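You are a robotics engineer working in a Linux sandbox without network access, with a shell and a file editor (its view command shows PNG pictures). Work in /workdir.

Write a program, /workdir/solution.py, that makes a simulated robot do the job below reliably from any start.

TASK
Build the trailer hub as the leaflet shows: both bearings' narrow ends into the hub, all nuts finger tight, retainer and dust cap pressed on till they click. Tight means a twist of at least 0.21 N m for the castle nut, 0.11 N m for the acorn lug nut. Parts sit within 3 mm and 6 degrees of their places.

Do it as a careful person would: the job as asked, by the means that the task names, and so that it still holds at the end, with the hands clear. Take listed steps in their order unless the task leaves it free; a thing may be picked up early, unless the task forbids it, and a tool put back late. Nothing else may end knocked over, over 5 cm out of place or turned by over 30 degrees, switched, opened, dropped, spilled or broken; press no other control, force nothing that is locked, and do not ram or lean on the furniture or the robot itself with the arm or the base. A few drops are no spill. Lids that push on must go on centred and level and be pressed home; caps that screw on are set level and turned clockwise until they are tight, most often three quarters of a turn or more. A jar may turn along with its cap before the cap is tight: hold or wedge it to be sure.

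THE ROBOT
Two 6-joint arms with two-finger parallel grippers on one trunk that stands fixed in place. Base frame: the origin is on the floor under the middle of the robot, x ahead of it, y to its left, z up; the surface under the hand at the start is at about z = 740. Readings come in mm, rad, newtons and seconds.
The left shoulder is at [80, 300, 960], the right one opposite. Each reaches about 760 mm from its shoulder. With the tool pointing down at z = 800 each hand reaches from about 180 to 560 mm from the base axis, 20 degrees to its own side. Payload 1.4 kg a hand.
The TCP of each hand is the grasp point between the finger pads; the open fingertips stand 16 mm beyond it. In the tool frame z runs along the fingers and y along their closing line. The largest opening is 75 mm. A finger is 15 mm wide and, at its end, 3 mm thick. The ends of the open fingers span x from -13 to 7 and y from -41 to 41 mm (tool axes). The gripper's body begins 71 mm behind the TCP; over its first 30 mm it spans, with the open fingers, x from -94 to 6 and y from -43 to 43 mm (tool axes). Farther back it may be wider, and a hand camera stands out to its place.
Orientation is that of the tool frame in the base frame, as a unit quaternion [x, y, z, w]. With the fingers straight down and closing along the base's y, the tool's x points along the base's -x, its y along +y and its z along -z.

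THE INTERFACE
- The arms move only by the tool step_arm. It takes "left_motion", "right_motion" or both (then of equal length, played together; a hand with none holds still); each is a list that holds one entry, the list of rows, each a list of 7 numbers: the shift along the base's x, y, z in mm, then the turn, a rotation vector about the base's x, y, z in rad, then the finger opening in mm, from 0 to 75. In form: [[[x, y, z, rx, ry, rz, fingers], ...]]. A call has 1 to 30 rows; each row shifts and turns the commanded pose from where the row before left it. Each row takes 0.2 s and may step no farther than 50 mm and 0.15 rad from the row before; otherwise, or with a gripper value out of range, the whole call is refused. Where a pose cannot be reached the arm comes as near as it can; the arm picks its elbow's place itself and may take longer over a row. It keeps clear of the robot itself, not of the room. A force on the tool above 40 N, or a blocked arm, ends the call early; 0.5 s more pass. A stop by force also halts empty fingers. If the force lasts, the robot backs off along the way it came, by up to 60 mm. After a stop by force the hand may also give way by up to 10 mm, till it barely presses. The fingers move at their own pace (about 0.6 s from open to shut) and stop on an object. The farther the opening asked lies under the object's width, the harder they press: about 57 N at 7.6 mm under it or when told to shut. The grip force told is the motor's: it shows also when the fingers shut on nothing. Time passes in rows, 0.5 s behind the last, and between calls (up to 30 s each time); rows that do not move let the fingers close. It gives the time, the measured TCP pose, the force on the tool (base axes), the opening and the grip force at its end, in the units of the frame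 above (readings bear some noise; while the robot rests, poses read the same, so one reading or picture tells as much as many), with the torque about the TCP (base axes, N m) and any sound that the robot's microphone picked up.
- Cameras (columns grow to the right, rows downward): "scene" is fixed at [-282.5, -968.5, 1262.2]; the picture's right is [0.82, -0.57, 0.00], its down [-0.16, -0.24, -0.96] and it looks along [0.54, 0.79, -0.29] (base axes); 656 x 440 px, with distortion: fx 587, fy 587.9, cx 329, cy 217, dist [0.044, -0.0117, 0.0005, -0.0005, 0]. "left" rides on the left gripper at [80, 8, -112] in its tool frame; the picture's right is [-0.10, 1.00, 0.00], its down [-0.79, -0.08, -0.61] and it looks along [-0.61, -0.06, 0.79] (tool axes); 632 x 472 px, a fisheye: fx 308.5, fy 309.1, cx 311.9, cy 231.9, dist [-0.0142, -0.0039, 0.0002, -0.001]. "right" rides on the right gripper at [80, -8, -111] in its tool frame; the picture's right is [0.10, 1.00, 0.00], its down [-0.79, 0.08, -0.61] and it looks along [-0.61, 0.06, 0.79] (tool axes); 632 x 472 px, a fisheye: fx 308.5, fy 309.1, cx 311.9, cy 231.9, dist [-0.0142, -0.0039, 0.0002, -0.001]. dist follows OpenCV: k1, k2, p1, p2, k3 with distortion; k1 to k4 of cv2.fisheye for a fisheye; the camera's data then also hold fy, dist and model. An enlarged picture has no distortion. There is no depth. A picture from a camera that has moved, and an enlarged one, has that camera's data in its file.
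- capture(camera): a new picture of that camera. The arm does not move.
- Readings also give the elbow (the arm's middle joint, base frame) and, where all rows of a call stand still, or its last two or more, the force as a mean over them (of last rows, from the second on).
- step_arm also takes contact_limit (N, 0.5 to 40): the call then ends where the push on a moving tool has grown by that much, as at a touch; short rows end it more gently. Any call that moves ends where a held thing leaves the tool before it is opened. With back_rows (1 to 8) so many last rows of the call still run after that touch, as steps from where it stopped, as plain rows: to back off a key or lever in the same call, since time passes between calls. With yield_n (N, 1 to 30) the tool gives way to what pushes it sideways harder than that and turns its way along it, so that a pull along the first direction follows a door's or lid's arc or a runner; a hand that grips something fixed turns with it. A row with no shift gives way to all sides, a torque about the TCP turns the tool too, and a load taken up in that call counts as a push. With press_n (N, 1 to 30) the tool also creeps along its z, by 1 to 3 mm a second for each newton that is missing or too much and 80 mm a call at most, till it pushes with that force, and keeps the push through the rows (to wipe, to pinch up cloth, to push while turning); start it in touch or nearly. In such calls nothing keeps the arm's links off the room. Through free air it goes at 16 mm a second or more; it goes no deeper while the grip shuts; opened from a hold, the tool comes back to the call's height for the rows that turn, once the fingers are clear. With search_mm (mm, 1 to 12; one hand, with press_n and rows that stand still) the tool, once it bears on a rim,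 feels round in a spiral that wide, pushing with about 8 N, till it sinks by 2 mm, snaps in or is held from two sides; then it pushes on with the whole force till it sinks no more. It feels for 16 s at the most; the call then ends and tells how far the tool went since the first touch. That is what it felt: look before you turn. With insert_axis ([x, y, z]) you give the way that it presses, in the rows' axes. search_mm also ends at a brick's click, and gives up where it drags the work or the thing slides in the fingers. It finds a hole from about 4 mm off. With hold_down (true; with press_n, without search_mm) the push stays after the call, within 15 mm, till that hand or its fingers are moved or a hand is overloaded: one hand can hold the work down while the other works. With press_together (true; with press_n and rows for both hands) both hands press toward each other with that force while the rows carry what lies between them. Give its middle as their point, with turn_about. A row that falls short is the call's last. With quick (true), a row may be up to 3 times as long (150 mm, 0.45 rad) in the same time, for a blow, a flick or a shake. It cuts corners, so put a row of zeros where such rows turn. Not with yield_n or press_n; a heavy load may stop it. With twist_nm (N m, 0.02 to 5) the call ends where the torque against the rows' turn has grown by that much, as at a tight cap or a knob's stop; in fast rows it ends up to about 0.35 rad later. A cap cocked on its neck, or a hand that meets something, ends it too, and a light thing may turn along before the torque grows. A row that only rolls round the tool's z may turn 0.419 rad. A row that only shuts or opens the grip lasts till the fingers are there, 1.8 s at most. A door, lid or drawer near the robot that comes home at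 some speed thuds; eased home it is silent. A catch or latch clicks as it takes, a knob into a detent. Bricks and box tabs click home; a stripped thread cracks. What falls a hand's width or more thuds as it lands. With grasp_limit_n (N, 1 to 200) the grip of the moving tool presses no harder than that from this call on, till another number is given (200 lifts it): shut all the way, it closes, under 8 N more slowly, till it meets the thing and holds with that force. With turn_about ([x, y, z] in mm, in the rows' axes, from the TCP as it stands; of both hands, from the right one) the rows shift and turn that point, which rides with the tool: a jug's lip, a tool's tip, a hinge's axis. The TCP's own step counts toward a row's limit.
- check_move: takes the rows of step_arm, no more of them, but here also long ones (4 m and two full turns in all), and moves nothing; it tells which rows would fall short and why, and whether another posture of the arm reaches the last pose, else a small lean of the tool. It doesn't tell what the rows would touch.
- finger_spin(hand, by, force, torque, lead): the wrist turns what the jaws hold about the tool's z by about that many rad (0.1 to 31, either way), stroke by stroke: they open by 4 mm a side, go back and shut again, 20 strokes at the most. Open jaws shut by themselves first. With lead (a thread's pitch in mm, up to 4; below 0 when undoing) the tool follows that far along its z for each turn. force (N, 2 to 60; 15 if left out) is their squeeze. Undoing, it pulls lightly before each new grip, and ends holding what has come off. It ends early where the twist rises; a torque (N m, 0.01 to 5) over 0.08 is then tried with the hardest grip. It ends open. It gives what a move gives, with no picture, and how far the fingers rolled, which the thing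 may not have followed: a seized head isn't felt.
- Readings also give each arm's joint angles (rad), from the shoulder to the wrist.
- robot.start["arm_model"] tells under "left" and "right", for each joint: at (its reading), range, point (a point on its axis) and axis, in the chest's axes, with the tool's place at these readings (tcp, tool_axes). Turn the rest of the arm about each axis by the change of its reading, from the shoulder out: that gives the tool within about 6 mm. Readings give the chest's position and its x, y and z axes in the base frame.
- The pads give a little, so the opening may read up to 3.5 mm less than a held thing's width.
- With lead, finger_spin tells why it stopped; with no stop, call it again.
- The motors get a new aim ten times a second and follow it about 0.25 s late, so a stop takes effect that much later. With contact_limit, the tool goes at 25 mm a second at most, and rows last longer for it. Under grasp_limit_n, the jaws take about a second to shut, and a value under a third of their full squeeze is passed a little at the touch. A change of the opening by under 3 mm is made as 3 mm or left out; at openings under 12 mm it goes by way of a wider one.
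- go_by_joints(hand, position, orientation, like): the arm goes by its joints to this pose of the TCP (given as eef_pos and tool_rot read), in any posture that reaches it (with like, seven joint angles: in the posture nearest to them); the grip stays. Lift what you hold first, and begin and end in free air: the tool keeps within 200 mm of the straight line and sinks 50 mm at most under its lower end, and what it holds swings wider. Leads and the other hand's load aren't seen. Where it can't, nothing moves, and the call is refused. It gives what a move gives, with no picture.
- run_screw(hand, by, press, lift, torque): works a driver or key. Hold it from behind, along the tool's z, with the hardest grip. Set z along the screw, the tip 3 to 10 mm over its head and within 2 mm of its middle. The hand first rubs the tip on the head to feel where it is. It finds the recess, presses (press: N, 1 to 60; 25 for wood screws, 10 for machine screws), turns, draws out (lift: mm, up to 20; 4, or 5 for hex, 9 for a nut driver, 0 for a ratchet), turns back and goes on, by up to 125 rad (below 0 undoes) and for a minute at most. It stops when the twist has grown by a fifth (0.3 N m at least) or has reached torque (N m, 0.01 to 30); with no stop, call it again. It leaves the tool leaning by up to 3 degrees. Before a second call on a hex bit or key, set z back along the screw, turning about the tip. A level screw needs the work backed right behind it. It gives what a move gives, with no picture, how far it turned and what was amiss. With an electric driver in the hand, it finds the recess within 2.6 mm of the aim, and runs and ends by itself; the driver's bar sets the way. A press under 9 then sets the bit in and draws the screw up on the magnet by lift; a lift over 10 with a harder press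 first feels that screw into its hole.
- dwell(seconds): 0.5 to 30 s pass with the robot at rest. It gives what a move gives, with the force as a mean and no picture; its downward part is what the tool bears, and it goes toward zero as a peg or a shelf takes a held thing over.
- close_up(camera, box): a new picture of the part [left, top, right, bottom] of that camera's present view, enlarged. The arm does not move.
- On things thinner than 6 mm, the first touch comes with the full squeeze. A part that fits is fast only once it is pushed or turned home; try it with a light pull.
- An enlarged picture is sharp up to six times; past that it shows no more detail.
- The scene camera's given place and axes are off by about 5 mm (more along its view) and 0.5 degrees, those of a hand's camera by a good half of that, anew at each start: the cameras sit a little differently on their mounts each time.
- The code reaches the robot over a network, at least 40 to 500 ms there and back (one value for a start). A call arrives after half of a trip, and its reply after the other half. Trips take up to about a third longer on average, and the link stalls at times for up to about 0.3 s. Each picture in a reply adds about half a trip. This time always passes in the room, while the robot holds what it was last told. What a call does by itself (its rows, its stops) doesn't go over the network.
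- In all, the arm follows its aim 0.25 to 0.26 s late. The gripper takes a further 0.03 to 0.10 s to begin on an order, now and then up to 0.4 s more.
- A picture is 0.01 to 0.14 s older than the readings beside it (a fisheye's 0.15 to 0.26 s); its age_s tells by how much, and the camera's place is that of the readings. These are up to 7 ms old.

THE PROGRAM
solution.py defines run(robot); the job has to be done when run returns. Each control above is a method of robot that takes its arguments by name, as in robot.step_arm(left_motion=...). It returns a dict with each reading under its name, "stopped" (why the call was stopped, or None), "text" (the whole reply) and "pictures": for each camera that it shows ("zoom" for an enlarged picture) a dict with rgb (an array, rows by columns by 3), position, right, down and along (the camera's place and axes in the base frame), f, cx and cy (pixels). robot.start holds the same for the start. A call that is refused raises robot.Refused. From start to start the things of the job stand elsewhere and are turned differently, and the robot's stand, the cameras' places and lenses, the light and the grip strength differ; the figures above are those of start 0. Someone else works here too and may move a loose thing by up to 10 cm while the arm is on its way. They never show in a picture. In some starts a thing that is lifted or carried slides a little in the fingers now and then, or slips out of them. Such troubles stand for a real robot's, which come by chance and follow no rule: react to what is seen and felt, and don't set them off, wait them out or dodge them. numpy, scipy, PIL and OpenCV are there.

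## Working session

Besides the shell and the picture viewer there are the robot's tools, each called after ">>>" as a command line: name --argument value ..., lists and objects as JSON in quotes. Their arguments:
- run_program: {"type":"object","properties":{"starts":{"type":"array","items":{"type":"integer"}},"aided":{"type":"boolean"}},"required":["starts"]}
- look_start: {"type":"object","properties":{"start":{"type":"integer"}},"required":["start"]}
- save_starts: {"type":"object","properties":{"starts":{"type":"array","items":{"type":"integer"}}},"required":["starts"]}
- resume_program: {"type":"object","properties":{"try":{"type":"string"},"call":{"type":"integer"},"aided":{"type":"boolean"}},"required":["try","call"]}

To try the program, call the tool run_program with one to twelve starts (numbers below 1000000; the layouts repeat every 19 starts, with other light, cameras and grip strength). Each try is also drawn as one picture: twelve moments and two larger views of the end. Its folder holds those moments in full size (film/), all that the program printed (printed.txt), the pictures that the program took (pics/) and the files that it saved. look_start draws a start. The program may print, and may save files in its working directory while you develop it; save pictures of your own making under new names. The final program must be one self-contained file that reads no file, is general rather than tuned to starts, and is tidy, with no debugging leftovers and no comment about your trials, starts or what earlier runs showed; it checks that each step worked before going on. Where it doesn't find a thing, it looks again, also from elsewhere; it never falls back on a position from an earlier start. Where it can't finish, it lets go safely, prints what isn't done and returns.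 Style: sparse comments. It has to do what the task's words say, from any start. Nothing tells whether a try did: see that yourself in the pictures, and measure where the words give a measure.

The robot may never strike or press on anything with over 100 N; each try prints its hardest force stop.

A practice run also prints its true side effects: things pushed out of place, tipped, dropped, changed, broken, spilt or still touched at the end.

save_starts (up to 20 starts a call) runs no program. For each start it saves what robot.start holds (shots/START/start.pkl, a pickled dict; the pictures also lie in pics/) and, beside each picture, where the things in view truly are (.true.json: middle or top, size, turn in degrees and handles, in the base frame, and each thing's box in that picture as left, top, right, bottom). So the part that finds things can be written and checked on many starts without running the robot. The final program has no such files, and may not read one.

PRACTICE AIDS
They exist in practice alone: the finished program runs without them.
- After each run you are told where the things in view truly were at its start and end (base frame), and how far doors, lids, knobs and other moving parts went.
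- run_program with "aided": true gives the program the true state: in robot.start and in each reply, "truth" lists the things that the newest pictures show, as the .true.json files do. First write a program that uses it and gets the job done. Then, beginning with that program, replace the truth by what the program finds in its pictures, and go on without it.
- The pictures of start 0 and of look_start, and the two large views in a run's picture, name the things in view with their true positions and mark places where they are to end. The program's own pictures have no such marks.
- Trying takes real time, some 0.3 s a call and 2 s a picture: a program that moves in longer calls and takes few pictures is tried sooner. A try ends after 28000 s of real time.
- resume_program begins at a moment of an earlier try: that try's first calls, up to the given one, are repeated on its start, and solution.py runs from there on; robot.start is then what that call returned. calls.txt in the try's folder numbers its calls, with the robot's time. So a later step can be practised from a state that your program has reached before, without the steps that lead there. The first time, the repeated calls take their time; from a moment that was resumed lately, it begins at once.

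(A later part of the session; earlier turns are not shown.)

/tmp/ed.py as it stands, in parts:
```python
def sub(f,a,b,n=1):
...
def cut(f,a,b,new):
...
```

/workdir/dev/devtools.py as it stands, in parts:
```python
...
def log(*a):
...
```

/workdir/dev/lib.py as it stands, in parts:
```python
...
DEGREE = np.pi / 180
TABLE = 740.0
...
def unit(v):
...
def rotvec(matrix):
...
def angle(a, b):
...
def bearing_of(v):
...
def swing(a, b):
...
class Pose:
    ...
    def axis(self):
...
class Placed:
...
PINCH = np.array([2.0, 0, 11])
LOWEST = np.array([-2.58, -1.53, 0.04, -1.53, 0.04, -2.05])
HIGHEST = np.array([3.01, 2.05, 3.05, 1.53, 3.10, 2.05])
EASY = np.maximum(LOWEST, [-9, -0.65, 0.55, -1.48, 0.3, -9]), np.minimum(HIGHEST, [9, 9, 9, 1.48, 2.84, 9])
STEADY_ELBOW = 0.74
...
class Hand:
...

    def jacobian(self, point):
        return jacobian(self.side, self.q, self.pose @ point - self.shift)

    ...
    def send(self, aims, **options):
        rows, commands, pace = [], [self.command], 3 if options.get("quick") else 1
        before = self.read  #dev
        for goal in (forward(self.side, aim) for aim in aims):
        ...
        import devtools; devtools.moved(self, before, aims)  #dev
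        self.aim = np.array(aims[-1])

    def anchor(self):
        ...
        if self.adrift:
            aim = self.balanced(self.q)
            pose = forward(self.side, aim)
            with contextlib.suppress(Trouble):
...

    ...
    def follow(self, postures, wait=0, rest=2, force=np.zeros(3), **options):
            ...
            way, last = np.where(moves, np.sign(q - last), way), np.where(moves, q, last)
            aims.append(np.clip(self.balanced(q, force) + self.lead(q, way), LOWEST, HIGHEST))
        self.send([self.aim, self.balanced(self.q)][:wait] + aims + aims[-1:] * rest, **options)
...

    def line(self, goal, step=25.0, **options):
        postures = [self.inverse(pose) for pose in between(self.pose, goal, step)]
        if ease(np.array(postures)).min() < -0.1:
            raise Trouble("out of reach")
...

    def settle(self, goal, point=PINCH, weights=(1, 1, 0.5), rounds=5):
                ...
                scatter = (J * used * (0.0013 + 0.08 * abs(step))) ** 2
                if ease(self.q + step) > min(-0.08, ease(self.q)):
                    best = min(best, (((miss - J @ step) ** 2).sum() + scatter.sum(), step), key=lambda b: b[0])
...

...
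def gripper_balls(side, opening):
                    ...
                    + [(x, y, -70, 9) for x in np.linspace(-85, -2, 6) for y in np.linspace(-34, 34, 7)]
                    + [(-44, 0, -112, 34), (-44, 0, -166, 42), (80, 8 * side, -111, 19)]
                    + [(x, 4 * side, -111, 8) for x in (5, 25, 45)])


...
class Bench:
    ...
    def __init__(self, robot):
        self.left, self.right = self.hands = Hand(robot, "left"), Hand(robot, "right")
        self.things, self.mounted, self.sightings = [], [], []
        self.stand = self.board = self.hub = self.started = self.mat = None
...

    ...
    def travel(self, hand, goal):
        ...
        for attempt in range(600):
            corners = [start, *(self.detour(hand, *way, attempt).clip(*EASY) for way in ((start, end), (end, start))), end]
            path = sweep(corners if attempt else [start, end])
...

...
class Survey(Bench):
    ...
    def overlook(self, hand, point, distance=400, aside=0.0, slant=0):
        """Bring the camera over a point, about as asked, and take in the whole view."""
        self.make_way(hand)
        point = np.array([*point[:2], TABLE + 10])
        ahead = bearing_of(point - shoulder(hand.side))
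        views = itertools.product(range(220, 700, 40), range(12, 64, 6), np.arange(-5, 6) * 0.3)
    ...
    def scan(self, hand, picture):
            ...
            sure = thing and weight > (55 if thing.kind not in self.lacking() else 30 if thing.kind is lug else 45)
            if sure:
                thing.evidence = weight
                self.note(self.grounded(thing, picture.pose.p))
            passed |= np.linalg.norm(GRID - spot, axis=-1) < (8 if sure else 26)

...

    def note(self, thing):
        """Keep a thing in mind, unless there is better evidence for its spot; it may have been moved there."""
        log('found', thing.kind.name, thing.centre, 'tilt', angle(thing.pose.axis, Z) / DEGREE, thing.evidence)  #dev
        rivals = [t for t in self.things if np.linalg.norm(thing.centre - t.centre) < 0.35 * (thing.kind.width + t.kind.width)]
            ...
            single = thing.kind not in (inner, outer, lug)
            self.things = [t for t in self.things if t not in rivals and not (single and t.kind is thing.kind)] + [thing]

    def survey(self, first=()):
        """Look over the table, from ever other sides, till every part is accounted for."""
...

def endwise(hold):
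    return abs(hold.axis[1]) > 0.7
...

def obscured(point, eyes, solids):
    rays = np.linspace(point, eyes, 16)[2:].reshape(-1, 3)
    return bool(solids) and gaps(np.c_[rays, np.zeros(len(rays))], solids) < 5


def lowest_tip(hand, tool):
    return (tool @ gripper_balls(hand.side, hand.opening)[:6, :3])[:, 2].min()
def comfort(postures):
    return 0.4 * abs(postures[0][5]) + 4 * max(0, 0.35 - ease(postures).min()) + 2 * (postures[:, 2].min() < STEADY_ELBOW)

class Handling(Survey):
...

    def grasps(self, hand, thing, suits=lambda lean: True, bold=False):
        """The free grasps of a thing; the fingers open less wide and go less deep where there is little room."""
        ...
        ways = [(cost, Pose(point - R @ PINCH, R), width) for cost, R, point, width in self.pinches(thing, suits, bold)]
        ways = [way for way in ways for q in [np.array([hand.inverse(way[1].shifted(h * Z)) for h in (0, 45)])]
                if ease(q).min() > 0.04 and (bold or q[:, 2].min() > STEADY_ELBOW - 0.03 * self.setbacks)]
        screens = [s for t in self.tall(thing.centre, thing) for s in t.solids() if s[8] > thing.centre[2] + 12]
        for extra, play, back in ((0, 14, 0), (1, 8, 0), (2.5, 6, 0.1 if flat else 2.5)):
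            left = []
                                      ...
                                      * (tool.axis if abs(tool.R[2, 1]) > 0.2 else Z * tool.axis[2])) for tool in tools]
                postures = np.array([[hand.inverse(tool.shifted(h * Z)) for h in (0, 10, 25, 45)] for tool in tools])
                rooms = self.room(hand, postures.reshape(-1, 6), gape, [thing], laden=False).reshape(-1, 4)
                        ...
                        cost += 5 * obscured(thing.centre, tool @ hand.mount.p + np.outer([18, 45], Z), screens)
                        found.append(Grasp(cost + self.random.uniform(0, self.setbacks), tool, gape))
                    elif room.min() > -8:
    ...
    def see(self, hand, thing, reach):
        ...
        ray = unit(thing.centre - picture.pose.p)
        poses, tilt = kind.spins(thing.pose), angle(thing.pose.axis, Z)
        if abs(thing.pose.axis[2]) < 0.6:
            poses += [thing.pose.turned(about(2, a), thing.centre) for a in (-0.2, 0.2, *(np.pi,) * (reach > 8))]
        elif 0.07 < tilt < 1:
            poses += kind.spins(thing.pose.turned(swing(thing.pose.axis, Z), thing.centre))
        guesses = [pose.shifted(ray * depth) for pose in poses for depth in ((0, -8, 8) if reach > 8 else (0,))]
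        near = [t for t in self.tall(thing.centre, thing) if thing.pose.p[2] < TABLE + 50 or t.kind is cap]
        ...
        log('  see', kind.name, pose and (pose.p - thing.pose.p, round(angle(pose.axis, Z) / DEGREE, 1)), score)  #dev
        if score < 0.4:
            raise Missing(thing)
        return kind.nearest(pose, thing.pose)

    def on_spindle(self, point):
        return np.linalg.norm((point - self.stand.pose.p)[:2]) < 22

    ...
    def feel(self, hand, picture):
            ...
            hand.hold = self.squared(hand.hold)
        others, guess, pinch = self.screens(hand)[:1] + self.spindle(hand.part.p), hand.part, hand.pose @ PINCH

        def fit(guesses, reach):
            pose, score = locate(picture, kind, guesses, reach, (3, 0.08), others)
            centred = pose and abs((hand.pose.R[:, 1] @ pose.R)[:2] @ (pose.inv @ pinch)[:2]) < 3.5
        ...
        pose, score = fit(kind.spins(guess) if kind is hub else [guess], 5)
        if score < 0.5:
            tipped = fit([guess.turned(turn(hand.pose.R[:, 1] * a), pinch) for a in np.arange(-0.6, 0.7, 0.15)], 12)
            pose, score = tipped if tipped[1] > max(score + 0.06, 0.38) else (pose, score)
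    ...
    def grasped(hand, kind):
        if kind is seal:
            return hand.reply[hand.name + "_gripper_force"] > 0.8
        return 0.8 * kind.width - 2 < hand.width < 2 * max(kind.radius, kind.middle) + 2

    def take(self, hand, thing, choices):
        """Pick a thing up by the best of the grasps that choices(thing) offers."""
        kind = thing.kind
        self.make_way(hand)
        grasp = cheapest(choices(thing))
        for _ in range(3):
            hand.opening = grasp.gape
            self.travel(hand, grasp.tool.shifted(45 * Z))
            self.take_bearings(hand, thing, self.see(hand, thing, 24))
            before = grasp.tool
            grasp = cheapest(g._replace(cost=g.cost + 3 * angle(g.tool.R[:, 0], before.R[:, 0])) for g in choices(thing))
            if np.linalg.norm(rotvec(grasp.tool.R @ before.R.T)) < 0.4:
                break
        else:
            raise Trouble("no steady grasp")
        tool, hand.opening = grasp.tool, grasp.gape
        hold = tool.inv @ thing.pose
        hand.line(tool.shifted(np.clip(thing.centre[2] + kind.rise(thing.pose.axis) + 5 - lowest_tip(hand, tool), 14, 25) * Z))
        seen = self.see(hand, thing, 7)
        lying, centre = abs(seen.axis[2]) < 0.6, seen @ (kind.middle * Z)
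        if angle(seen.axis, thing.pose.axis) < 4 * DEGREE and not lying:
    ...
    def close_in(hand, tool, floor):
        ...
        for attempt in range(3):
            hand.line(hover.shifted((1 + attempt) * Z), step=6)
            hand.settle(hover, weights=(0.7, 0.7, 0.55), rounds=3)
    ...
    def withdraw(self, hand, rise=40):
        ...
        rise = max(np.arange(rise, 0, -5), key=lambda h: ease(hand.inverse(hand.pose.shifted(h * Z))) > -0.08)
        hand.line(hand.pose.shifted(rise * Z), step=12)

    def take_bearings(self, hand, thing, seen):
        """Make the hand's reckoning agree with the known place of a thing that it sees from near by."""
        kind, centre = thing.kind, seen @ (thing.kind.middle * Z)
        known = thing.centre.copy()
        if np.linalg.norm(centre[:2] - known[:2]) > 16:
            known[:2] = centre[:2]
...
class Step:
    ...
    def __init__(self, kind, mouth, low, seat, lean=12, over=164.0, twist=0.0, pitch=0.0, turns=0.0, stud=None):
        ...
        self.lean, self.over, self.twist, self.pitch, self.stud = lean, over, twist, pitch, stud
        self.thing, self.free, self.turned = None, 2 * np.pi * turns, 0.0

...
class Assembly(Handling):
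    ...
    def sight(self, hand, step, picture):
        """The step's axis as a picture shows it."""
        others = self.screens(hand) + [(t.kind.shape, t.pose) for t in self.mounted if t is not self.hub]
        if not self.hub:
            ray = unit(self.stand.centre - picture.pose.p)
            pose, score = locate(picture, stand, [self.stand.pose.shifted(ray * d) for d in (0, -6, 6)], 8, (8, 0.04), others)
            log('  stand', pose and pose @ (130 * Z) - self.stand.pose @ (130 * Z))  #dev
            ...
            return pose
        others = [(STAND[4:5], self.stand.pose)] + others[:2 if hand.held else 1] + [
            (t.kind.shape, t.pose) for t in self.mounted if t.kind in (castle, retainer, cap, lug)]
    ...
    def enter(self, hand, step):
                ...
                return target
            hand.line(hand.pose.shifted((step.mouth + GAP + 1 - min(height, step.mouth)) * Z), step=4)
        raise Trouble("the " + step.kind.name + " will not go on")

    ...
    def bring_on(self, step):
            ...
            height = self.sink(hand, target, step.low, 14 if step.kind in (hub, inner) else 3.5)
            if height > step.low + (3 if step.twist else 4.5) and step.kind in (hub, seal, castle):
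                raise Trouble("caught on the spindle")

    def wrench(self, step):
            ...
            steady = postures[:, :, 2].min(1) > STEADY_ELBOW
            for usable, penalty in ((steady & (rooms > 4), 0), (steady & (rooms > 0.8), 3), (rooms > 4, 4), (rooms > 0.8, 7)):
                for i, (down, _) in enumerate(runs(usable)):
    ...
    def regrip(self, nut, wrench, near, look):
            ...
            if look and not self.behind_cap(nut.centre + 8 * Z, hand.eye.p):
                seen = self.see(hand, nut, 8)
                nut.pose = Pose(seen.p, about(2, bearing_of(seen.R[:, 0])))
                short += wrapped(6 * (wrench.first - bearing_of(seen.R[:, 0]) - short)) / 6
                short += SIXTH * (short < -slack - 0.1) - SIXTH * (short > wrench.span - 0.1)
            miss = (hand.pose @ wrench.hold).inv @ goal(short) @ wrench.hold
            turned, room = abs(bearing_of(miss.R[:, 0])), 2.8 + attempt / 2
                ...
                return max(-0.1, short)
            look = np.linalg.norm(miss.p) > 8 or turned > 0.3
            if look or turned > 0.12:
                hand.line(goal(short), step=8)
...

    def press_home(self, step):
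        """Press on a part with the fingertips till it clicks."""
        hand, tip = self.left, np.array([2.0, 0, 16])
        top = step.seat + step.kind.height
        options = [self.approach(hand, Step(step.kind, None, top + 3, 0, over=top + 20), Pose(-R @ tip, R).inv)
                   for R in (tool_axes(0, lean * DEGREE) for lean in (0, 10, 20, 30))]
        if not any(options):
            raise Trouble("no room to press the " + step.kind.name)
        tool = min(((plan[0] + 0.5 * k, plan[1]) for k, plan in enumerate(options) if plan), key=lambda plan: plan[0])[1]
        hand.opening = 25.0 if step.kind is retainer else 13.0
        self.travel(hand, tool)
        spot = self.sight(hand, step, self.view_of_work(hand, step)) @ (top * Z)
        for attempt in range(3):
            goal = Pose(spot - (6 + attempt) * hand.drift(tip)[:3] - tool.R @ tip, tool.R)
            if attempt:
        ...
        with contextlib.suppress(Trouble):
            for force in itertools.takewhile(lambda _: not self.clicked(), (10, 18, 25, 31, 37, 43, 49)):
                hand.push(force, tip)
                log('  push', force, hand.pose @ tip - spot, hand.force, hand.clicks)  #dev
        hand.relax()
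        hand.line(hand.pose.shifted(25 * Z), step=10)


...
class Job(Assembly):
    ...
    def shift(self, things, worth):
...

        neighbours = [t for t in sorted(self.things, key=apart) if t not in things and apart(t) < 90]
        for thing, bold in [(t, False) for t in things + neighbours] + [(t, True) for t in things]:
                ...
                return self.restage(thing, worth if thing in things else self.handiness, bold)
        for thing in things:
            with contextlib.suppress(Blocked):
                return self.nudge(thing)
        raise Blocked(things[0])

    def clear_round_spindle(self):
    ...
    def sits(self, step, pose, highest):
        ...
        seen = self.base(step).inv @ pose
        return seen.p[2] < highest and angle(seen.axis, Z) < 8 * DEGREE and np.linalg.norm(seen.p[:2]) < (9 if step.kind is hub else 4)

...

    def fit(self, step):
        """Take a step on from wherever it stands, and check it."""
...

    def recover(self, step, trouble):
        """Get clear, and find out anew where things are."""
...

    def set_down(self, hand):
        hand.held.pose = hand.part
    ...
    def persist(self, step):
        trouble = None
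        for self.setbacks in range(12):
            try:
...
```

```bash
cd /workdir; cat > /tmp/e2.py <<'E'
exec(open('/tmp/ed.py').read())
import re
# A: limits
sub('src/4_arm.py','''    def jacobian(self, point):
''','''    def ease(self, q):
        return ease(q - self.offsets)

    def jacobian(self, point):
''')
sub('src/4_arm.py','''        rows, commands, pace = [], [self.command], 3 if options.get("quick") else 1
''','''        aims = np.clip(aims, LOWEST, HIGHEST)
        rows, commands, pace = [], [self.command], 3 if options.get("quick") else 1
''')
sub('src/4_arm.py','self.aim = np.array(aims[-1])','self.aim = aims[-1]')
sub('src/4_arm.py','aims.append(np.clip(self.balanced(q, force) + self.lead(q, way), LOWEST, HIGHEST))','aims.append(self.balanced(q, force) + self.lead(q, way))')
sub('src/4_arm.py','            aim = self.balanced(self.q)\n            pose','            aim = self.balanced(self.q).clip(LOWEST, HIGHEST)\n            pose')
sub('src/4_arm.py','if ease(np.array(postures)).min() < -0.1','if self.ease(np.array(postures)).min() < -0.1')
sub('src/4_arm.py','if ease(self.q + step) > min(-0.08, ease(self.q)):','if self.ease(self.q + step) > min(-0.08, self.ease(self.q)):')
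sub('src/4_arm.py','''LOWEST = np.array([-2.58, -1.53, 0.04, -1.53, 0.04, -2.05])
HIGHEST = np.array([3.01, 2.05, 3.05, 1.53, 3.10, 2.05])''','''LOWEST = np.array([-2.57, -1.52, 0.05, -1.52, 0.05, -2.04])
HIGHEST = np.array([3.00, 2.04, 3.04, 1.52, 3.09, 2.04])''')
for f in ('6_job','6b_survey','7_skills','8_fit','9_run'):
    p='/workdir/src/%s.py'%f; s=open(p).read()
    s=re.sub(r'(?<![\w.])ease\(','hand.ease(',s); open(p,'w').write(s)
sub('src/7_skills.py','0.35 - hand.ease(postures).min()','0.35 - ease(postures).min()')
sub('src/6_job.py','self.detour(hand, *way, attempt).clip(*EASY) for way','self.detour(hand, *way, attempt).clip(*(EASY + hand.offsets))\n                                for way')
sub('src/4_arm.py','''EASY = np.maximum(LOWEST, [-9, -0.65, 0.55, -1.48, 0.3, -9]), np.minimum(HIGHEST, [9, 9, 9, 1.48, 2.84, 9])''','''EASY = np.array([np.maximum(LOWEST, [-9, -0.65, 0.55, -1.48, 0.3, -9]), np.minimum(HIGHEST, [9, 9, 9, 1.48, 2.84, 9])])''')

# J: gripper
sub('src/5_room.py','''                    + [(-44, 0, -112, 34), (-44, 0, -166, 42), (80, 8 * side, -111, 19)]
                    + [(x, 4 * side, -111, 8) for x in (5, 25, 45)])''','''                    + [(-93, y, -62, 4) for y in np.linspace(-42, 42, 9)]
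                    + [(x, y, -62, 3) for x in np.linspace(-82, 4, 8) for y in (-42, 42)]
                    + [(-44, 0, -112, 34), (-44, 0, -166, 42), (80, 8 * side, -111, 19)]
                    + [(x, 6 * side + y, -112, 13) for x in (8, 26, 44, 62) for y in (-8, 8)])''')

# B: hub with what it wears
cut('src/8_fit.py','''        others = self.screens(hand) + [(t.kind.shape, t.pose) for t in self.mounted if t is not self.hub]
        if not self.hub:''','''            ray = unit(self.stand.centre''','''        if not self.hub:
            others = self.screens(hand) + [(t.kind.shape, t.pose) for t in self.mounted]
''')
cut('src/8_fit.py','''        others = [(STAND[4:5], self.stand.pose)] + others[:2''','''        if score < 0.4:
            raise Trouble("cannot make out the hub")''','''        worn = [Placed(piece, self.hub.pose.inv @ t.pose) for t in self.mounted if t.kind in (cap, lug) for piece in t.kind.shape]
        whole, others = Kind(hub.name, HUB + worn, hub.radius, hub.height + 30 * bool(worn), grain=hub.grain), self.screens(hand)
        if not worn:
            others += [(STAND[4:5], self.stand.pose)] + [(t.kind.shape, t.pose) for t in self.mounted if t.kind in (castle, retainer)]
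        ray = unit(self.hub.centre - picture.pose.p)
        pose, score = locate(picture, whole, [self.hub.pose.shifted(ray * d) for d in (0, -5, 5)], 8, (6, 0.04), others)
        if score < 0.62:
            guesses = [self.hub.pose.turned(about(2, a * DEGREE)) for a in range(-35, 36, 7)]
            spun = locate(picture, whole, guesses, 12, (6, 0.04), others, tries=4)
            pose, score = spun if spun[1] > score + 0.02 else (pose, score)
''')
sub('src/8_fit.py','''        if score < 0.4:
            raise Trouble("cannot make out the hub")
        pose = hub.nearest(pose, self.hub.pose)
''','''        if score < 0.4:
            raise Trouble("cannot make out the hub")
''')
E
python3 /tmp/e2.py; python3 build.py; python3 dev/names.py dev/lib.py; grep -n "hand.ease" src/*.py | cut -c1-170; cat dev/dry.py
```

```text
unused globals ['run']
unknown attrs {'words'}
never read {'clock', '__matmul__', 'truth', 'run'}
src/6_job.py:51:            if (best is None or len(path) < len(best)) and hand.ease(path).min() > min(0, hand.ease(start), hand.ease(end)) - 0.01:
src/6b_survey.py:113:        return hand.ease(q) > 0.03 and self.room(hand, q)[0] > 25
src/7_skills.py:83:                if hand.ease(q).min() > 0.04 and (bold or q[:, 2].min() > STEADY_ELBOW - 0.03 * self.setbacks)]
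src/7_skills.py:223:        rise = max(np.arange(rise, 0, -5), key=lambda h: hand.ease(hand.inverse(hand.pose.shifted(h * Z))) > -0.08)
src/7_skills.py:281:            if tool.R[2, 2] < -0.55 and hand.ease(postures).min() > 0.05 and (not best or cost < best[0]):
src/7_skills.py:361:            if tool.axis @ unit(way) > -0.3 and hand.ease(postures).min() > 0.04:
src/8_fit.py:93:        reached, rooms = hand.ease(postures).min(1) > 0.04, np.full(len(HEADINGS), -np.inf)
src/8_fit.py:167:            if hand.ease(postures).min() > -0.02 and rooms.min() > min(rooms[0], 3) - wobble - 0.5:
src/8_fit.py:332:            self.travel(hand, max((goal(short).shifted(h * Z) for h in (20, 13, 6)), key=lambda pose: hand.ease(hand.inverse(pose)) > 0))
import sys,os,time,pickle,types,traceback; sys.path.insert(0,'/workdir/dev')
import lib,devtools,aid,fake
from lib import *
os.makedirs('/tmp/dry',exist_ok=True); os.chdir('/tmp/dry')
TRUTH=pickle.load(open('/workdir/dev/truth.pkl','rb')); hub.weight=0
def send(h,aims,**o):
    B=h.B; qs=[]
    for a in aims:
        f=friction(h.side,h.read); h.read=np.clip(h.read,a+SAG-f,a+SAG+f); qs.append(h.q)
    h.aim=np.array(aims[-1]); B.t+=.2*len(aims)+.7; h.reply=dict(h.reply)
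    h.reply[h.name+'_gripper_width']=max(h.opening,B.nut.kind.width-.6) if B.nut else h.opening if h.opening not in (0,34) else (h.held or B.aimed).kind.width
    skip=[t for t in B.things if np.linalg.norm(t.pose@(t.kind.pinch*Z)-h.pose@PINCH)<(14 if t.kind is not hub else 30)]
    if len(qs)>2 and h.opening>0:
        r=B.room(h,np.array(qs),h.width,skip,laden=False).min()
        if r<-3.6: B.bumps.append((round(float(r)),B.step,[f.name for f in traceback.extract_stack()][-5:-2]))
Hand.send=send; Hand.anchor=lambda h:None; Hand.call=lambda h,*a,**k:None
Hand.look=lambda h,*s: (setattr(h.B,'pics',h.B.pics+1),types.SimpleNamespace(pose=h.eye))[1]
Hand.push=lambda h,f,p: setattr(h,'clicks',h.clicks+1)
class Dry(Job):
    nut=aimed=None; step=None
    def survey(s,first=()):
        if not s.nudged: raise Trouble('survey asked')
        t,s.nudged=s.nudged,None; t.pose=t.pose.shifted(first[0]-t.centre); s.things.append(t); s.notes.append('NUDGE')
    def nudge(s,t): s.nudged=t; super().nudge(t)
    nudged=None
    def calibrate(s,h): pass
    def see(s,hand,thing,reach,picture=None,others=()): s.pics+=1; s.aimed=thing; return thing.pose
    def feel(s,*a): pass
    def grasped(s,h,k): return True
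    def sight(s,hand,step,picture): return s.base(step)
    def inspect(s,step,highest,least=0): return Pose(s.base(step)@(step.seat*Z),s.started.pose.R)
    def touch_down(s,hand,point,most,step=4):
        if hand.held: hand.line(hand.pose.shifted(-8*Z))
    def restage(s,t,w,b): super().restage(t,w,b); s.notes.append(("BOLD:" if b else "re:")+t.kind.name[:3])
    def bring_on(s,step): s.notes.append('%s%+d'%(step.kind.name[:3].upper(),lean_of(s.left.hold))); super().bring_on(step)
    def stroke(s,hand,step,arc):
        super().stroke(hand,step,arc); s.turned+=arc; return s.turned>4
    def tighten(s,hand,step): super().tighten(hand,step); return True
    def screw(s,step,nut):
        s.nut,s.turned=nut,0; w=s.wrench(step); s.notes.append('w%d/%d'%(w.gape-step.kind.width+.1,w.span/DEGREE+.1)); super().screw(step,nut); s.nut=None
    def fit(s,step): s.step=step.kind.name; s.turned=0; super().fit(step)
    def recover(s,step,t):
        s.notes.append('!!'+str(t))
        if s.setbacks>2: raise SystemError
        super().recover(step,t)
def make(n,seed=0):
    B=Dry(fake.Fake(n)); B.random=np.random.default_rng(seed); B.t=B.pics=0; B.notes=[]; B.bumps=[]; devtools.D.clock=lambda:B.t
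    for h in B.hands: h.B=B
    B.stand=Thing(stand,Pose([*aid.STANDS[n],TABLE])); B.mat=GRID[...,0]>235; B.unknown=[solid([860,200,0],0,1000,(100,240))]; rnd=np.random.default_rng(seed)
    for t in TRUTH[n]:
        k=aid.kind_of(t); c=np.array(t['centre'],float)
        if 'board' in t['name']: B.board=Thing(board,Pose([*c[:2],TABLE],about(2,t['yaw']*DEGREE)))
        elif 'leaflet' in t['name']:
            R=about(2,((t['yaw']+45)%90-45)*DEGREE); x,y,_=R.T@c; x-=min(t['size'][:2])/2+5
            B.unknown=[solid(R@[x+100+14*j,y,TABLE],0,40*j+40,(100-14*j,240),bearing_of(R[:,0])) for j in range(7)]
        elif k:
            tilt=t['tilt'] if k is not outer else 180-t['tilt']
            B.things.append(Thing(k,k.posed(c,about(2,(t['yaw']+(90 if k is lug else 0))*DEGREE+np.pi*seed)@about(1,tilt*DEGREE)@Z,np.pi/6 if k is lug else rnd.uniform(0,6))))
    for t in B.things:
        if .1<angle(t.pose.axis,Z)<1 and t.kind is not lug:
            ups=[a for a in np.arange(36)*10*DEGREE if B.ground(t.centre+about(2,a)@X*t.kind.radius)>TABLE]
            if ups: t.pose=t.kind.posed(t.centre,about(2,bearing_of(-sum(about(2,a)@X for a in ups)))@about(1,angle(t.pose.axis,Z))@Z)
    for h in B.hands: h.read=inverse(h.side,Pose([380,300*h.side,1000],DOWN))
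    return B
if __name__=='__main__':
  seed=int(sys.argv[1])
  for n in map(int,sys.argv[2:]):
    os.makedirs('/tmp/dry/%d'%n,exist_ok=True); os.chdir('/tmp/dry/%d'%n); open('log.txt','w'); B=make(n,seed); t0=time.process_time()
    try: B.assemble(); B.leave(); res='OK'
    except Exception as e: res='FAIL '+repr(e); log(traceback.format_exc())
    print(n,len(B.things)+len(B.mounted),res,'t%d p%d cpu%d'%(B.t,B.pics,time.process_time()-t0),' '.join(B.notes)[:330],'BUMPS %s'%sorted(B.bumps)[:1] if B.bumps else '',flush=True)
```

```bash
cd /workdir; cat > /tmp/e3.py <<'E'
exec(open('/tmp/ed.py').read())
S='src/7_skills.py'
# I: rolled grasps
sub(S,'''def lowest_tip(hand, tool):''','''def raised(tool, height):
    """The tool drawn up by a height, square to its closing line."""
    y = tool.R[:, 1]
    return tool.shifted(height * (Z - y * y[2]) / (1 - y[2] ** 2))


def lowest_tip(hand, tool):''')
sub(S,'hand.inverse(way[1].shifted(h * Z)) for h in (0, 45)','hand.inverse(raised(way[1], h)) for h in (0, 45)')
sub(S,'hand.inverse(tool.shifted(h * Z)) for h in (0, 10, 25, 45)','hand.inverse(raised(tool, h)) for h in (0, 10, 25, 45)')
sub(S,'self.travel(hand, grasp.tool.shifted(45 * Z))','self.travel(hand, raised(grasp.tool, 45))')
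sub(S,'hand.line(tool.shifted(np.clip(thing.centre[2] + kind.rise(thing.pose.axis) + 5 - lowest_tip(hand, tool), 14, 25) * Z))','hand.line(raised(tool, np.clip(thing.centre[2] + kind.rise(thing.pose.axis) + 5 - lowest_tip(hand, tool), 14, 25)))')
sub(S,'hand.line(hover.shifted((1 + attempt) * Z), step=6)','hand.line(raised(hover, 1 + attempt), step=6)')
# K: hidden things, flops
sub(S,'''def obscured(point, eyes, solids):
    rays = np.linspace(point, eyes, 16)[2:].reshape(-1, 3)
    return bool(solids) and gaps(np.c_[rays, np.zeros(len(rays))], solids) < 5
''','''def obscured(point, eyes, solids, margin=5):
    rays = np.linspace(point, eyes, 16)[2:].reshape(-1, 3)
    return bool(solids) and gaps(np.c_[rays, np.zeros(len(rays))], solids) < margin
''')
sub(S,'''        screens = [s for t in self.tall(thing.centre, thing) for s in t.solids() if s[8] > thing.centre[2] + 12]
''','''        screens, flops = self.towering(thing), self.flops_at(thing)
''')
sub(S,'''                        found.append(Grasp(cost + self''','''                        cost += 4 * sum(np.linalg.norm(rotvec(tool.R @ flop.R.T)) < 0.45 for flop in flops)
                        found.append(Grasp(cost + self''')
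sub(S,'''    def grasps(self, hand, thing, suits''','''    def towering(self, thing):
        return [s for t in self.tall(thing.centre, thing) for s in t.solids() if s[8] > thing.centre[2] + 12]

    def flops_at(self, thing):
        """The tool poses with which a thing could not be taken from where it lies."""
        return [tool for tool in self.flops if np.linalg.norm((tool @ PINCH - thing.centre)[:2]) < 20]

    def grasps(self, hand, thing, suits''')
sub('src/6_job.py','self.things, self.mounted, self.sightings = [], [], []','self.things, self.mounted, self.sightings, self.flops = [], [], [], []')
sub(S,'''        grasp = cheapest(choices(thing))
        for _ in range(3):
            hand.opening = grasp.gape
            self.travel(hand, raised(grasp.tool, 45))
            self.take_bearings(hand, thing, self.see(hand, thing, 24))
''','''        grasp = cheapest(choices(thing))
        try:
            for _ in range(3):
                hand.opening = grasp.gape
                self.travel(hand, raised(grasp.tool, 45))
                self.take_bearings(hand, thing)
''')
cut(S,'''            before = grasp.tool
''','''        tool, hand.opening = grasp.tool, grasp.gape''','''                before = grasp.tool
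                grasp = cheapest(g._replace(cost=g.cost + 3 * angle(g.tool.R[:, 0], before.R[:, 0])) for g in choices(thing))
                if np.linalg.norm(rotvec(grasp.tool.R @ before.R.T)) < 0.4:
                    return self.pick_up(hand, thing, grasp)
            raise Trouble("no steady grasp")
        except Trouble:
            self.flops.append(grasp.tool)
            raise

    def pick_up(self, hand, thing, grasp):
''')
sub(S,'''        """Pick a thing up by the best of the grasps that choices(thing) offers."""
        kind = thing.kind
''','''        """Pick a thing up by the best of the grasps that choices(thing) offers."""
''')
sub(S,'''        tool, hand.opening = grasp.tool, grasp.gape
''','''        kind, tool, hand.opening = thing.kind, grasp.tool, grasp.gape
''')
sub(S,'''        seen = self.see(hand, thing, 7)
''','''        seen = self.glimpse(hand, thing, 7) or thing.pose
''')
sub(S,'''    def on_spindle(self, point):''','''    def glimpse(self, hand, thing, reach):
        """As see, but gives None for a thing that is hidden from here."""
        try:
            return self.see(hand, thing, reach)
        except Missing:
            if not obscured(thing.centre, [hand.eye.p], self.towering(thing), 8):
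                raise

    def on_spindle(self, point):''')
sub(S,'''    def take_bearings(self, hand, thing, seen):
        """Make the hand's reckoning agree with the known place of a thing that it sees from near by."""
        kind, centre = thing.kind, seen @ (thing.kind.middle * Z)
        known = thing.centre.copy()
''','''    def take_bearings(self, hand, thing):
        """Make the hand's reckoning agree with the known place of a thing that it sees from near by."""
        seen = self.glimpse(hand, thing, 24)
        if seen is None:
            return self.take_fix(hand, hand.look())
        centre, known = seen @ (thing.kind.middle * Z), thing.centre
''')
sub(S,'''        self.take_bearings(hand, thing, self.see(hand, thing, 24))
        self.things.remove(thing)''','''        self.take_bearings(hand, thing)
        self.things.remove(thing)''')
sub(S,'''        self.make_way(hand)
        hand.opening = 0.0
''','''        self.flops.append(poses[2])
        self.make_way(hand)
        hand.opening = 0.0
''')
sub('src/9_run.py','''        neighbours = [t for t''','''        for thing in things:
            if len(self.flops_at(thing)) % 4 == 3:
                with contextlib.suppress(Blocked):
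                    return self.nudge(thing)
        neighbours = [t for t''')
# F: castle
sub(S,'''        poses, tilt = kind.spins(thing.pose), angle(thing.pose.axis, Z)
        if abs(thing.pose.axis[2]) < 0.6:
            poses += [thing.pose.turned(about(2, a), thing.centre) for a in (-0.2, 0.2, *(np.pi,) * (reach > 8))]
        elif 0.07 < tilt < 1:
            poses += kind.spins(thing.pose.turned(swing(thing.pose.axis, Z), thing.centre))
''','''        lying, flip = abs(thing.pose.axis[2]) < 0.6, Pose(12.4 * Z, about(0, np.pi))
        crowned = kind is castle and reach > 8 and not lying  # Upside down it looks the same but for its crown.
        guess = thing.pose @ flip if crowned and thing.pose.axis[2] < 0 else thing.pose
        poses = kind.spins(guess)
        if lying:
            poses += [guess.turned(about(2, a), thing.centre) for a in (-0.2, 0.2, *(np.pi,) * (reach > 8))]
        elif 0.07 < angle(guess.axis, Z) < 1:
            poses += kind.spins(guess.turned(swing(guess.axis, Z), thing.centre))
''')
sub(S,'''            raise Missing(thing)
        return kind.nearest(pose, thing.pose)''','''            raise Missing(thing)
        if crowned and evidence(Patch(picture, pose @ (8 * Z), 30, 0.2), CASTLE[3:], pose, others + [(CASTLE[:1], pose)]) < -4:
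            pose = pose @ flip
            log('  castle upside down')  #dev
        return kind.nearest(pose, thing.pose)''')
# G: seal
sub(S,'''        others, guess, pinch = self.screens(hand)[:1] + self.spindle(hand.part.p), hand.part, hand.pose @ PINCH
''','''        others, guess, pinch = self.screens(hand)[:1] + self.spindle(hand.part.p), hand.part, hand.pose @ PINCH
        slack = 3, 0.012 if kind is seal else 0.08  # Round the spindle, too little of the seal shows to tell its tilt.
''')
sub(S,'locate(picture, kind, guesses, reach, (3, 0.08), others)','locate(picture, kind, guesses, reach, slack, others)')
sub(S,'''        if score < 0.5:
            tipped''','''        if score < (0.4 if kind is seal else 0.5):
            tipped''')
sub(S,'''        if kind is seal:
            return hand.reply[hand.name + "_gripper_force"] > 0.8
        return 0.8 * kind.width - 2 <''','''        """Whether the fingers' opening fits a thing; it tells nothing of the soft seal."""
        return kind is seal or 0.8 * kind.width - 2 <''')
# stuck nut
sub(S,'''        hand.line(hand.pose.shifted(rise * Z), step=12)
''','''        goal, thing = hand.pose.shifted(rise * Z), hand.held
        hand.line(goal, step=12)
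        if thing and thing.kind in (castle, lug) and hand.pose.p[2] < goal.p[2] - 14:
            hand.relax()
            self.let_go(hand)
            raise Fast(thing)
''')
sub(S,'''def endwise(hold):''','''class Fast(Missing):
    """A nut that was taken for loose is on its thread."""
    words = "cannot lift the "


def endwise(hold):''')

F='src/8_fit.py'
sub(F,'self.thing, self.free, self.turned = None, 2 * np.pi * turns, 0.0','self.thing, self.free, self.turned, self.proofs = None, 2 * np.pi * turns, 0.0, 0')
sub(F,'''            hand.line(hand.pose.shifted((step.mouth + GAP + 1 - min(height, step.mouth)) * Z), step=4)
''','''            rise, before = step.mouth + GAP + 1 - min(height, step.mouth), hand.part.p[2]
            hand.line(hand.pose.shifted(rise * Z), step=4)
            if step.twist and rise > 8 and hand.part.p[2] < before + 0.4 * rise:
                hand.relax()
                return target  # It has caught its thread.
''')
sub(F,'''            if height > step.low + (3 if step.twist else 4.5) and step.kind in (hub, seal, castle):
                raise Trouble("caught on the spindle")''','''            if height > step.low + (3 if step.kind is castle else 4.5) and step.kind in (hub, seal, castle, lug):
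                raise Trouble("the " + step.kind.name + " has caught")''')
sub(F,'''(steady & (rooms > 0.8), 3), (rooms > 4, 4), (rooms > 0.8, 7))''','''(steady & (rooms > 0.8), 5), (rooms > 4, 4), (rooms > 0.8, 9))''')
sub(F,'''                seen = self.see(hand, nut, 8)
''','''                try:
                    seen = self.see(hand, nut, 8)
                except Missing:
                    break
''')
sub(F,'''            look = np.linalg.norm(miss.p) > 8 or turned > 0.3
''','''            if np.linalg.norm(miss.p[:2]) > 16:
                break
            look = np.linalg.norm(miss.p) > 8 or turned > 0.3
''')
cut(F,'''    def press_home(self, step):''','''        spot = self.sight''','''    def press_home(self, step):
        """Press on a part with the fingertips: on the seal lightly, on the others till they click."""
        hand, kind, top = self.left, step.kind, step.seat + step.kind.height
        tip, leans = np.array([-3 if kind is seal else 2, 0, 16.0]), (-15, -25) if kind is seal else (0, 10, 20, 30)
        way = Step(kind, None, top + 3, 0, over=max(top + 20, step.over))
        options = [self.approach(hand, way, Pose(-R @ tip, R).inv) for R in (tool_axes(0, lean * DEGREE) for lean in leans)]
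        if not any(options):
            raise Trouble("no room to press the " + kind.name)
        tool = min(((plan[0] + 0.5 * k, plan[1]) for k, plan in enumerate(options) if plan), key=lambda plan: plan[0])[1]
        hand.opening = {seal: 41.0, retainer: 25.0, cap: 13.0}[kind]
        self.travel(hand, tool)
        if way.over > top + 24:
            hand.line(tool.shifted((top + 24 - way.over) * Z), step=12)
''')
sub(F,'''            for force in itertools.takewhile(lambda _: not self.clicked(), (10, 18, 25, 31, 37, 43, 49)):
                hand.push(force, tip)
''','''            for force in (10, 18) if kind is seal else (10, 18, 25, 31, 37, 43, 49):
                if not self.clicked():
                    hand.push(force, tip)
''')
sub(F,'''        hand.line(hand.pose.shifted(25 * Z), step=10)
''','''        self.withdraw(hand, 25)
''')

R='src/9_run.py'
sub(R,'np.linalg.norm(seen.p[:2]) < (9 if step.kind is hub else 4)','np.linalg.norm(seen.p[:2]) < 8')
cut(R,'''    def fit(self, step):''','''    def recover(self''','''    def put_on(self, step):
        """Fetch a step's part, set it on its axis and let go."""
        hand, kind, earlier = self.left, step.kind, len(self.catches())
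        if not hand.held:
            if kind is hub:
                self.clear_round_spindle()
                self.calibrate(hand)
            self.fetch(step)
        hand.clicks = min(hand.clicks, earlier)
        self.bring_on(step)
        if kind is cap and hand.clicks < earlier:  # It has knocked the retainer off its catch.
            self.withdraw(hand)
            return self.set_down(hand)
        if step.twist:
            self.start_thread(step)
        self.started = hand.held
        self.things.remove(self.started)
        # The fingers that hold the outer bearing have little room in the hub's mouth.
        self.let_go(hand, 30, 2 if kind is outer else 9)

    def tamp(self, step):
        """Press the seal down where it has stuck on its way."""
        for _ in range(3):
            pose = self.inspect(step, step.seat + 2)
            if not pose or self.sits(step, pose, step.seat + 2) or np.linalg.norm((pose.p - self.base(step).p)[:2]) > 10:
                return
            self.press_home(step)

    def run_down(self, step):
        """Screw a nut home. Once it has borne the twist, it is on its thread whatever it looks like."""
        if not step.proofs:
            self.judge(step, step.low + 4, step.low + 4)
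        self.screw(step, self.started)
        step.proofs += 1
        pose = self.inspect(step, step.seat + 2.5)
        plain = pose and self.sits(step, pose, step.mouth)
        if plain:
            self.started.pose = pose
        if not (plain and self.sits(step, pose, step.seat + 2.5)) and step.proofs < (5 if plain else 2):
            raise Trouble("the " + step.kind.name + " is not home")

    def click_in(self, step):
        hand, earlier = self.left, len(self.catches())
        self.judge(step, step.low + 4, step.low + 4)
        if not self.clicked():
            self.press_home(step)
        if not self.judge(step, step.seat + 2.5, step.low + 4):
            hand.clicks = min(hand.clicks, earlier)
            raise Trouble("the " + step.kind.name + " is not home")
        if not self.clicked() and self.setbacks < 2:
            raise Trouble("the " + step.kind.name + " has not clicked")
        hand.clicks = earlier + 1

    def fit(self, step):
        """Take a step on from wherever it stands, and check it."""
        if not self.started:
            self.put_on(step)
        if not self.started:
            return
        if step.twist:
            self.run_down(step)
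        elif step.kind in (retainer, cap):
            self.click_in(step)
        else:
            if step.kind is seal:
                self.tamp(step)
            self.judge(step, step.seat + 3.5, step.seat + 3.5)
        thing = step.thing = self.started
        thing.pose = Pose(self.base(step) @ (step.seat * Z), about(2, bearing_of(thing.pose.R[:, 0])))
        self.mounted.append(thing)
        self.started, self.hub = None, thing if step.kind is hub else self.hub

''')
cut(R,'''    def recover(self''','''    def set_down(self''','''    def get_clear(self, hand):
        """Draw a hand up from its work; gives what it turns out not to hold any more."""
        thing = hand.held
        if thing and thing.kind is seal and self.on_spindle(hand.part.p) and hand.part.p[2] < TABLE + 145:
            self.let_go(hand)  # Drawn off the spindle, it would spring away.
        for first in (True, False):
            hand.call("dwell", seconds=0.5)
            if hand.held and not self.grasped(hand, thing.kind):
                hand.held = None
            if first:
                if not hand.held and hand.opening < hand.width + 2:
                    hand.grip(hand.width + 10)
                with contextlib.suppress(Trouble):
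                    self.withdraw(hand, 30)
        return None if hand.held else thing

    def recover(self, step, trouble):
        """Get clear, and find out anew where things are."""
        lost = [(trouble.thing, trouble.thing.centre)] if isinstance(trouble, Missing) else []
        for hand in self.hands:
            if hand.held or hand.pose.p[2] < TABLE + 175:
                lost += [(thing, hand.pose.p) for thing in [self.get_clear(hand)] if thing]
        for hand in (hand for hand in self.hands if hand.held):
            thing = hand.held
            keep = hand is self.left and thing.kind is step.kind and self.setbacks % 2 and "badly" not in str(trouble)
            try:
                self.feel(hand, hand.look((hand.part @ (thing.kind.middle * Z), thing.kind.span + 25)))
            except Trouble:
                keep = False
                if thing.kind is seal:
                    self.let_go(hand)
                    lost.append((thing, hand.pose.p))
            if hand.held and not keep:
                self.set_down(hand)
        for thing, point in lost:
            self.things = [t for t in self.things if t is not thing]
            self.started = None if thing is self.started else self.started
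            due, near = thing.kind is step.kind, np.linalg.norm((point - self.base(step).p)[:2]) < 45
            if due and near and self.setbacks % 5 and self.inspect(step, 200, 0.5):
                self.started = thing
                continue
            self.survey(first=[point])
            if due and thing.kind in self.lacking() and self.inspect(step, 200, 0.45):
                self.started = thing

''')
sub(R,'for self.setbacks in range(12):','for self.setbacks in range(16):')
# H: scan
V='src/6b_survey.py'
sub(V,'''            if sure:
                thing.evidence = weight
                self.note(self.grounded(thing, picture.pose.p))
            passed |= np.linalg.norm(GRID - spot, axis=-1) < (8 if sure else 26)''','''            new = sure and self.note(self.grounded(thing, picture.pose.p), weight)
            passed |= np.linalg.norm(GRID - spot, axis=-1) < (8 if new else 26)''')
sub(V,'''                    thing.evidence = weight
                    self.note(self.grounded(thing, picture.pose.p))''','''                    self.note(self.grounded(thing, picture.pose.p), weight)''')
sub(V,'''    def note(self, thing):
        """Keep a thing in mind, unless there is better evidence for its spot; it may have been moved there."""
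''','''    def note(self, thing, weight):
        """Keep a thing in mind, unless there is better evidence for its spot; tells whether the spot is new."""
        thing.evidence = weight
''')
sub(V,'''t.kind is thing.kind)] + [thing]
''','''t.kind is thing.kind)] + [thing]
        return not rivals
''')
E
python3 /tmp/e3.py; python3 build.py; python3 dev/names.py dev/lib.py; cd dev; (python3 dry.py 0 0 1 2 3 4 5 6 7 8 9 > /tmp/d1.txt 2>&1 &); python3 dry.py 0 10 11 12 13 14 15 16 17 18; sleep 45; cat /tmp/d1.txt
```

```text
unused globals ['run']
unknown attrs {'words'}
never read {'__matmul__', 'truth', 'run', 'clock'}
10 13 OK t759 p116 cpu32 GRE-15 INN+25 HUB+15 OUT+15 WAS+25 CAS+15 w15/190 RET+15 DUS+15 LUG-45 w15/180 re:lug LUG-35 w10/190 re:lug LUG+15 w15/190 re:lug LUG-35 w15/120 re:lug LUG-35 w15/120 
11 13 OK t864 p125 cpu44 re:gre GRE-15 re:inn INN+15 re:lug HUB+15 OUT+25 re:was WAS+15 CAS+35 w15/190 RET+25 DUS+15 LUG+15 w15/120 LUG-45 w15/110 LUG-45 w15/180 re:lug LUG-45 w15/190 re:lug LUG-35 w15/190 
12 13 OK t826 p126 cpu38 GRE-15 INN+15 re:lug re:lug HUB+25 OUT+35 re:was WAS+15 CAS+15 w15/190 RET+15 DUS+15 LUG-45 w10/130 LUG-45 w15/180 re:lug LUG-35 w15/80 re:lug LUG+15 w15/120 re:lug LUG+45 w15/120 
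13 13 OK t825 p124 cpu39 GRE-15 INN+15 re:lug HUB+15 OUT+35 re:was WAS+15 CAS+15 w15/190 re:ret RET+15 DUS+15 LUG-45 w15/180 LUG-45 w10/190 re:lug LUG+15 w15/180 re:lug LUG-45 w15/110 re:lug LUG-35 w15/130 
14 13 OK t833 p124 cpu39 re:gre GRE-15 INN+15 re:lug re:lug HUB+15 OUT+25 WAS+35 re:cas CAS+15 w15/190 RET+15 DUS+15 LUG+15 w15/180 LUG-35 w15/180 LUG-45 w15/190 re:lug LUG+15 w15/120 re:lug LUG-35 w15/120 
15 13 OK t840 p125 cpu40 GRE-15 INN+15 re:cas HUB+25 OUT+35 re:was WAS+15 CAS+15 w15/190 RET+25 DUS+15 LUG-45 w15/120 re:lug LUG-45 w15/110 re:lug LUG-35 w10/140 re:lug LUG+15 w15/180 re:lug LUG-35 w10/160 BUMPS [(-5, 'grease seal', ['bring_on', 'bring_on', 'sink'])]
16 13 OK t928 p133 cpu42 GRE-15 INN+15 re:lug HUB+25 OUT+35 re:was WAS+15 re:cas CAS+15 w15/190 re:ret RET+15 DUS+15 LUG+15 w15/120 re:lug LUG-35 w15/110 re:lug LUG-45 w10/130 re:lug LUG-35 w15/190 re:lug LUG+25 w15/110 
17 13 OK t801 p124 cpu37 GRE-15 INN+15 re:cas re:lug re:lug HUB+25 OUT+35 re:was WAS+15 CAS+15 w15/190 RET+15 DUS+25 LUG-45 w15/170 LUG-45 w15/180 LUG-45 w15/170 re:lug LUG-45 w15/120 re:lug LUG+15 w15/120 BUMPS [(-4, 'grease seal', ['bring_on', 'bring_on', 'sink'])]
18 13 OK t737 p112 cpu21 GRE-15 INN+15 re:cas HUB+15 OUT+15 WAS+15 CAS+15 w15/190 RET+15 DUS+15 LUG-45 w15/180 LUG-45 w10/190 LUG-45 w15/190 re:lug LUG+15 w15/110 re:lug LUG-35 w15/130 
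0 13 OK t871 p128 cpu41 GRE-15 INN+35 re:cas re:ret HUB+25 OUT+35 re:was WAS+15 CAS+15 w15/190 RET+15 DUS+15 LUG-45 w15/170 re:lug LUG-35 w15/180 re:lug LUG+15 w15/170 re:lug LUG-35 w15/120 re:lug LUG+15 w15/120 
1 13 OK t909 p129 cpu40 re:gre GRE-15 INN+25 re:lug HUB+25 re:out OUT+15 re:was WAS+15 CAS+15 w15/190 RET+15 DUS+15 LUG+25 w15/90 LUG-45 w15/180 re:lug LUG+25 w15/90 re:lug LUG-45 w15/120 re:lug LUG+15 w15/120 BUMPS [(-4, 'grease seal', ['bring_on', 'bring_on', 'sink'])]
2 13 OK t817 p120 cpu32 GRE-15 INN+15 re:lug HUB+15 OUT+15 WAS+15 CAS+35 w15/190 re:ret RET+15 DUS+15 LUG+15 w15/190 LUG-45 w10/190 re:lug LUG-35 w15/180 re:lug LUG+15 w15/120 re:lug LUG-35 w15/120 BUMPS [(-4, 'lug nut', ['let_go', 'withdraw', 'line'])]
3 13 OK t739 p113 cpu26 GRE-15 INN+15 HUB+15 OUT+25 WAS+35 CAS+15 w15/190 RET+15 DUS+15 LUG-45 w15/120 LUG-45 w15/110 re:lug LUG+15 w15/180 re:lug LUG-35 w15/190 re:lug LUG+15 w15/190 BUMPS [(-4, 'grease seal', ['bring_on', 'bring_on', 'sink'])]
4 13 OK t805 p125 cpu36 GRE-15 re:inn INN+15 re:cas re:lug HUB+25 OUT+15 WAS+25 CAS+15 w15/190 RET+25 DUS+15 LUG-45 w15/120 LUG-45 w15/110 re:lug LUG-45 w10/170 re:lug LUG-35 w15/190 re:lug LUG-35 w15/170 
5 13 OK t713 p112 cpu33 GRE-15 INN+15 re:lug re:lug HUB+15 OUT+15 WAS+25 CAS+15 w15/190 RET+25 DUS+15 LUG+15 w15/180 LUG-35 w10/190 LUG-45 w15/180 LUG-45 w15/110 re:lug LUG-35 w15/130 BUMPS [(-4, 'grease seal', ['bring_on', 'bring_on', 'sink'])]
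6 13 OK t852 p132 cpu46 re:gre GRE-15 INN+15 re:ret re:lug re:lug HUB+15 OUT+15 WAS+25 CAS+15 w15/190 RET+15 DUS+15 LUG-35 w15/180 re:lug LUG-45 w15/180 re:lug LUG-35 w15/190 re:lug LUG-35 w15/120 re:lug LUG-35 w15/120 
7 13 OK t831 p124 cpu43 GRE-15 INN+15 re:ret re:lug re:lug HUB+25 OUT+25 WAS+35 CAS+15 w15/190 RET+15 DUS+15 LUG+25 w15/120 LUG-45 w15/180 re:lug LUG-45 w15/120 re:lug LUG+15 w15/120 re:lug LUG+15 w15/120 
8 13 OK t645 p104 cpu15 GRE-15 INN+15 HUB+15 OUT+15 WAS+15 CAS+25 w15/190 RET+15 DUS+15 LUG-45 w15/180 LUG-45 w15/180 LUG-45 w15/190 LUG-45 w15/120 re:lug LUG-35 w15/120 BUMPS [(-4, 'lug nut', ['let_go', 'withdraw', 'line'])]
9 13 OK t936 p124 cpu39 GRE-25 INN+25 NUDGE HUB+25 OUT+35 re:was WAS+25 re:cas CAS+25 w15/130 re:ret RET+25 DUS+25 LUG-45 w10/70 LUG-45 w15/130 re:lug LUG+35 w15/40 re:lug LUG-45 w10/170 re:lug LUG-45 w10/70 BUMPS [(-10, 'castle nut', ['run_down', 'screw', 'screw'])]
```

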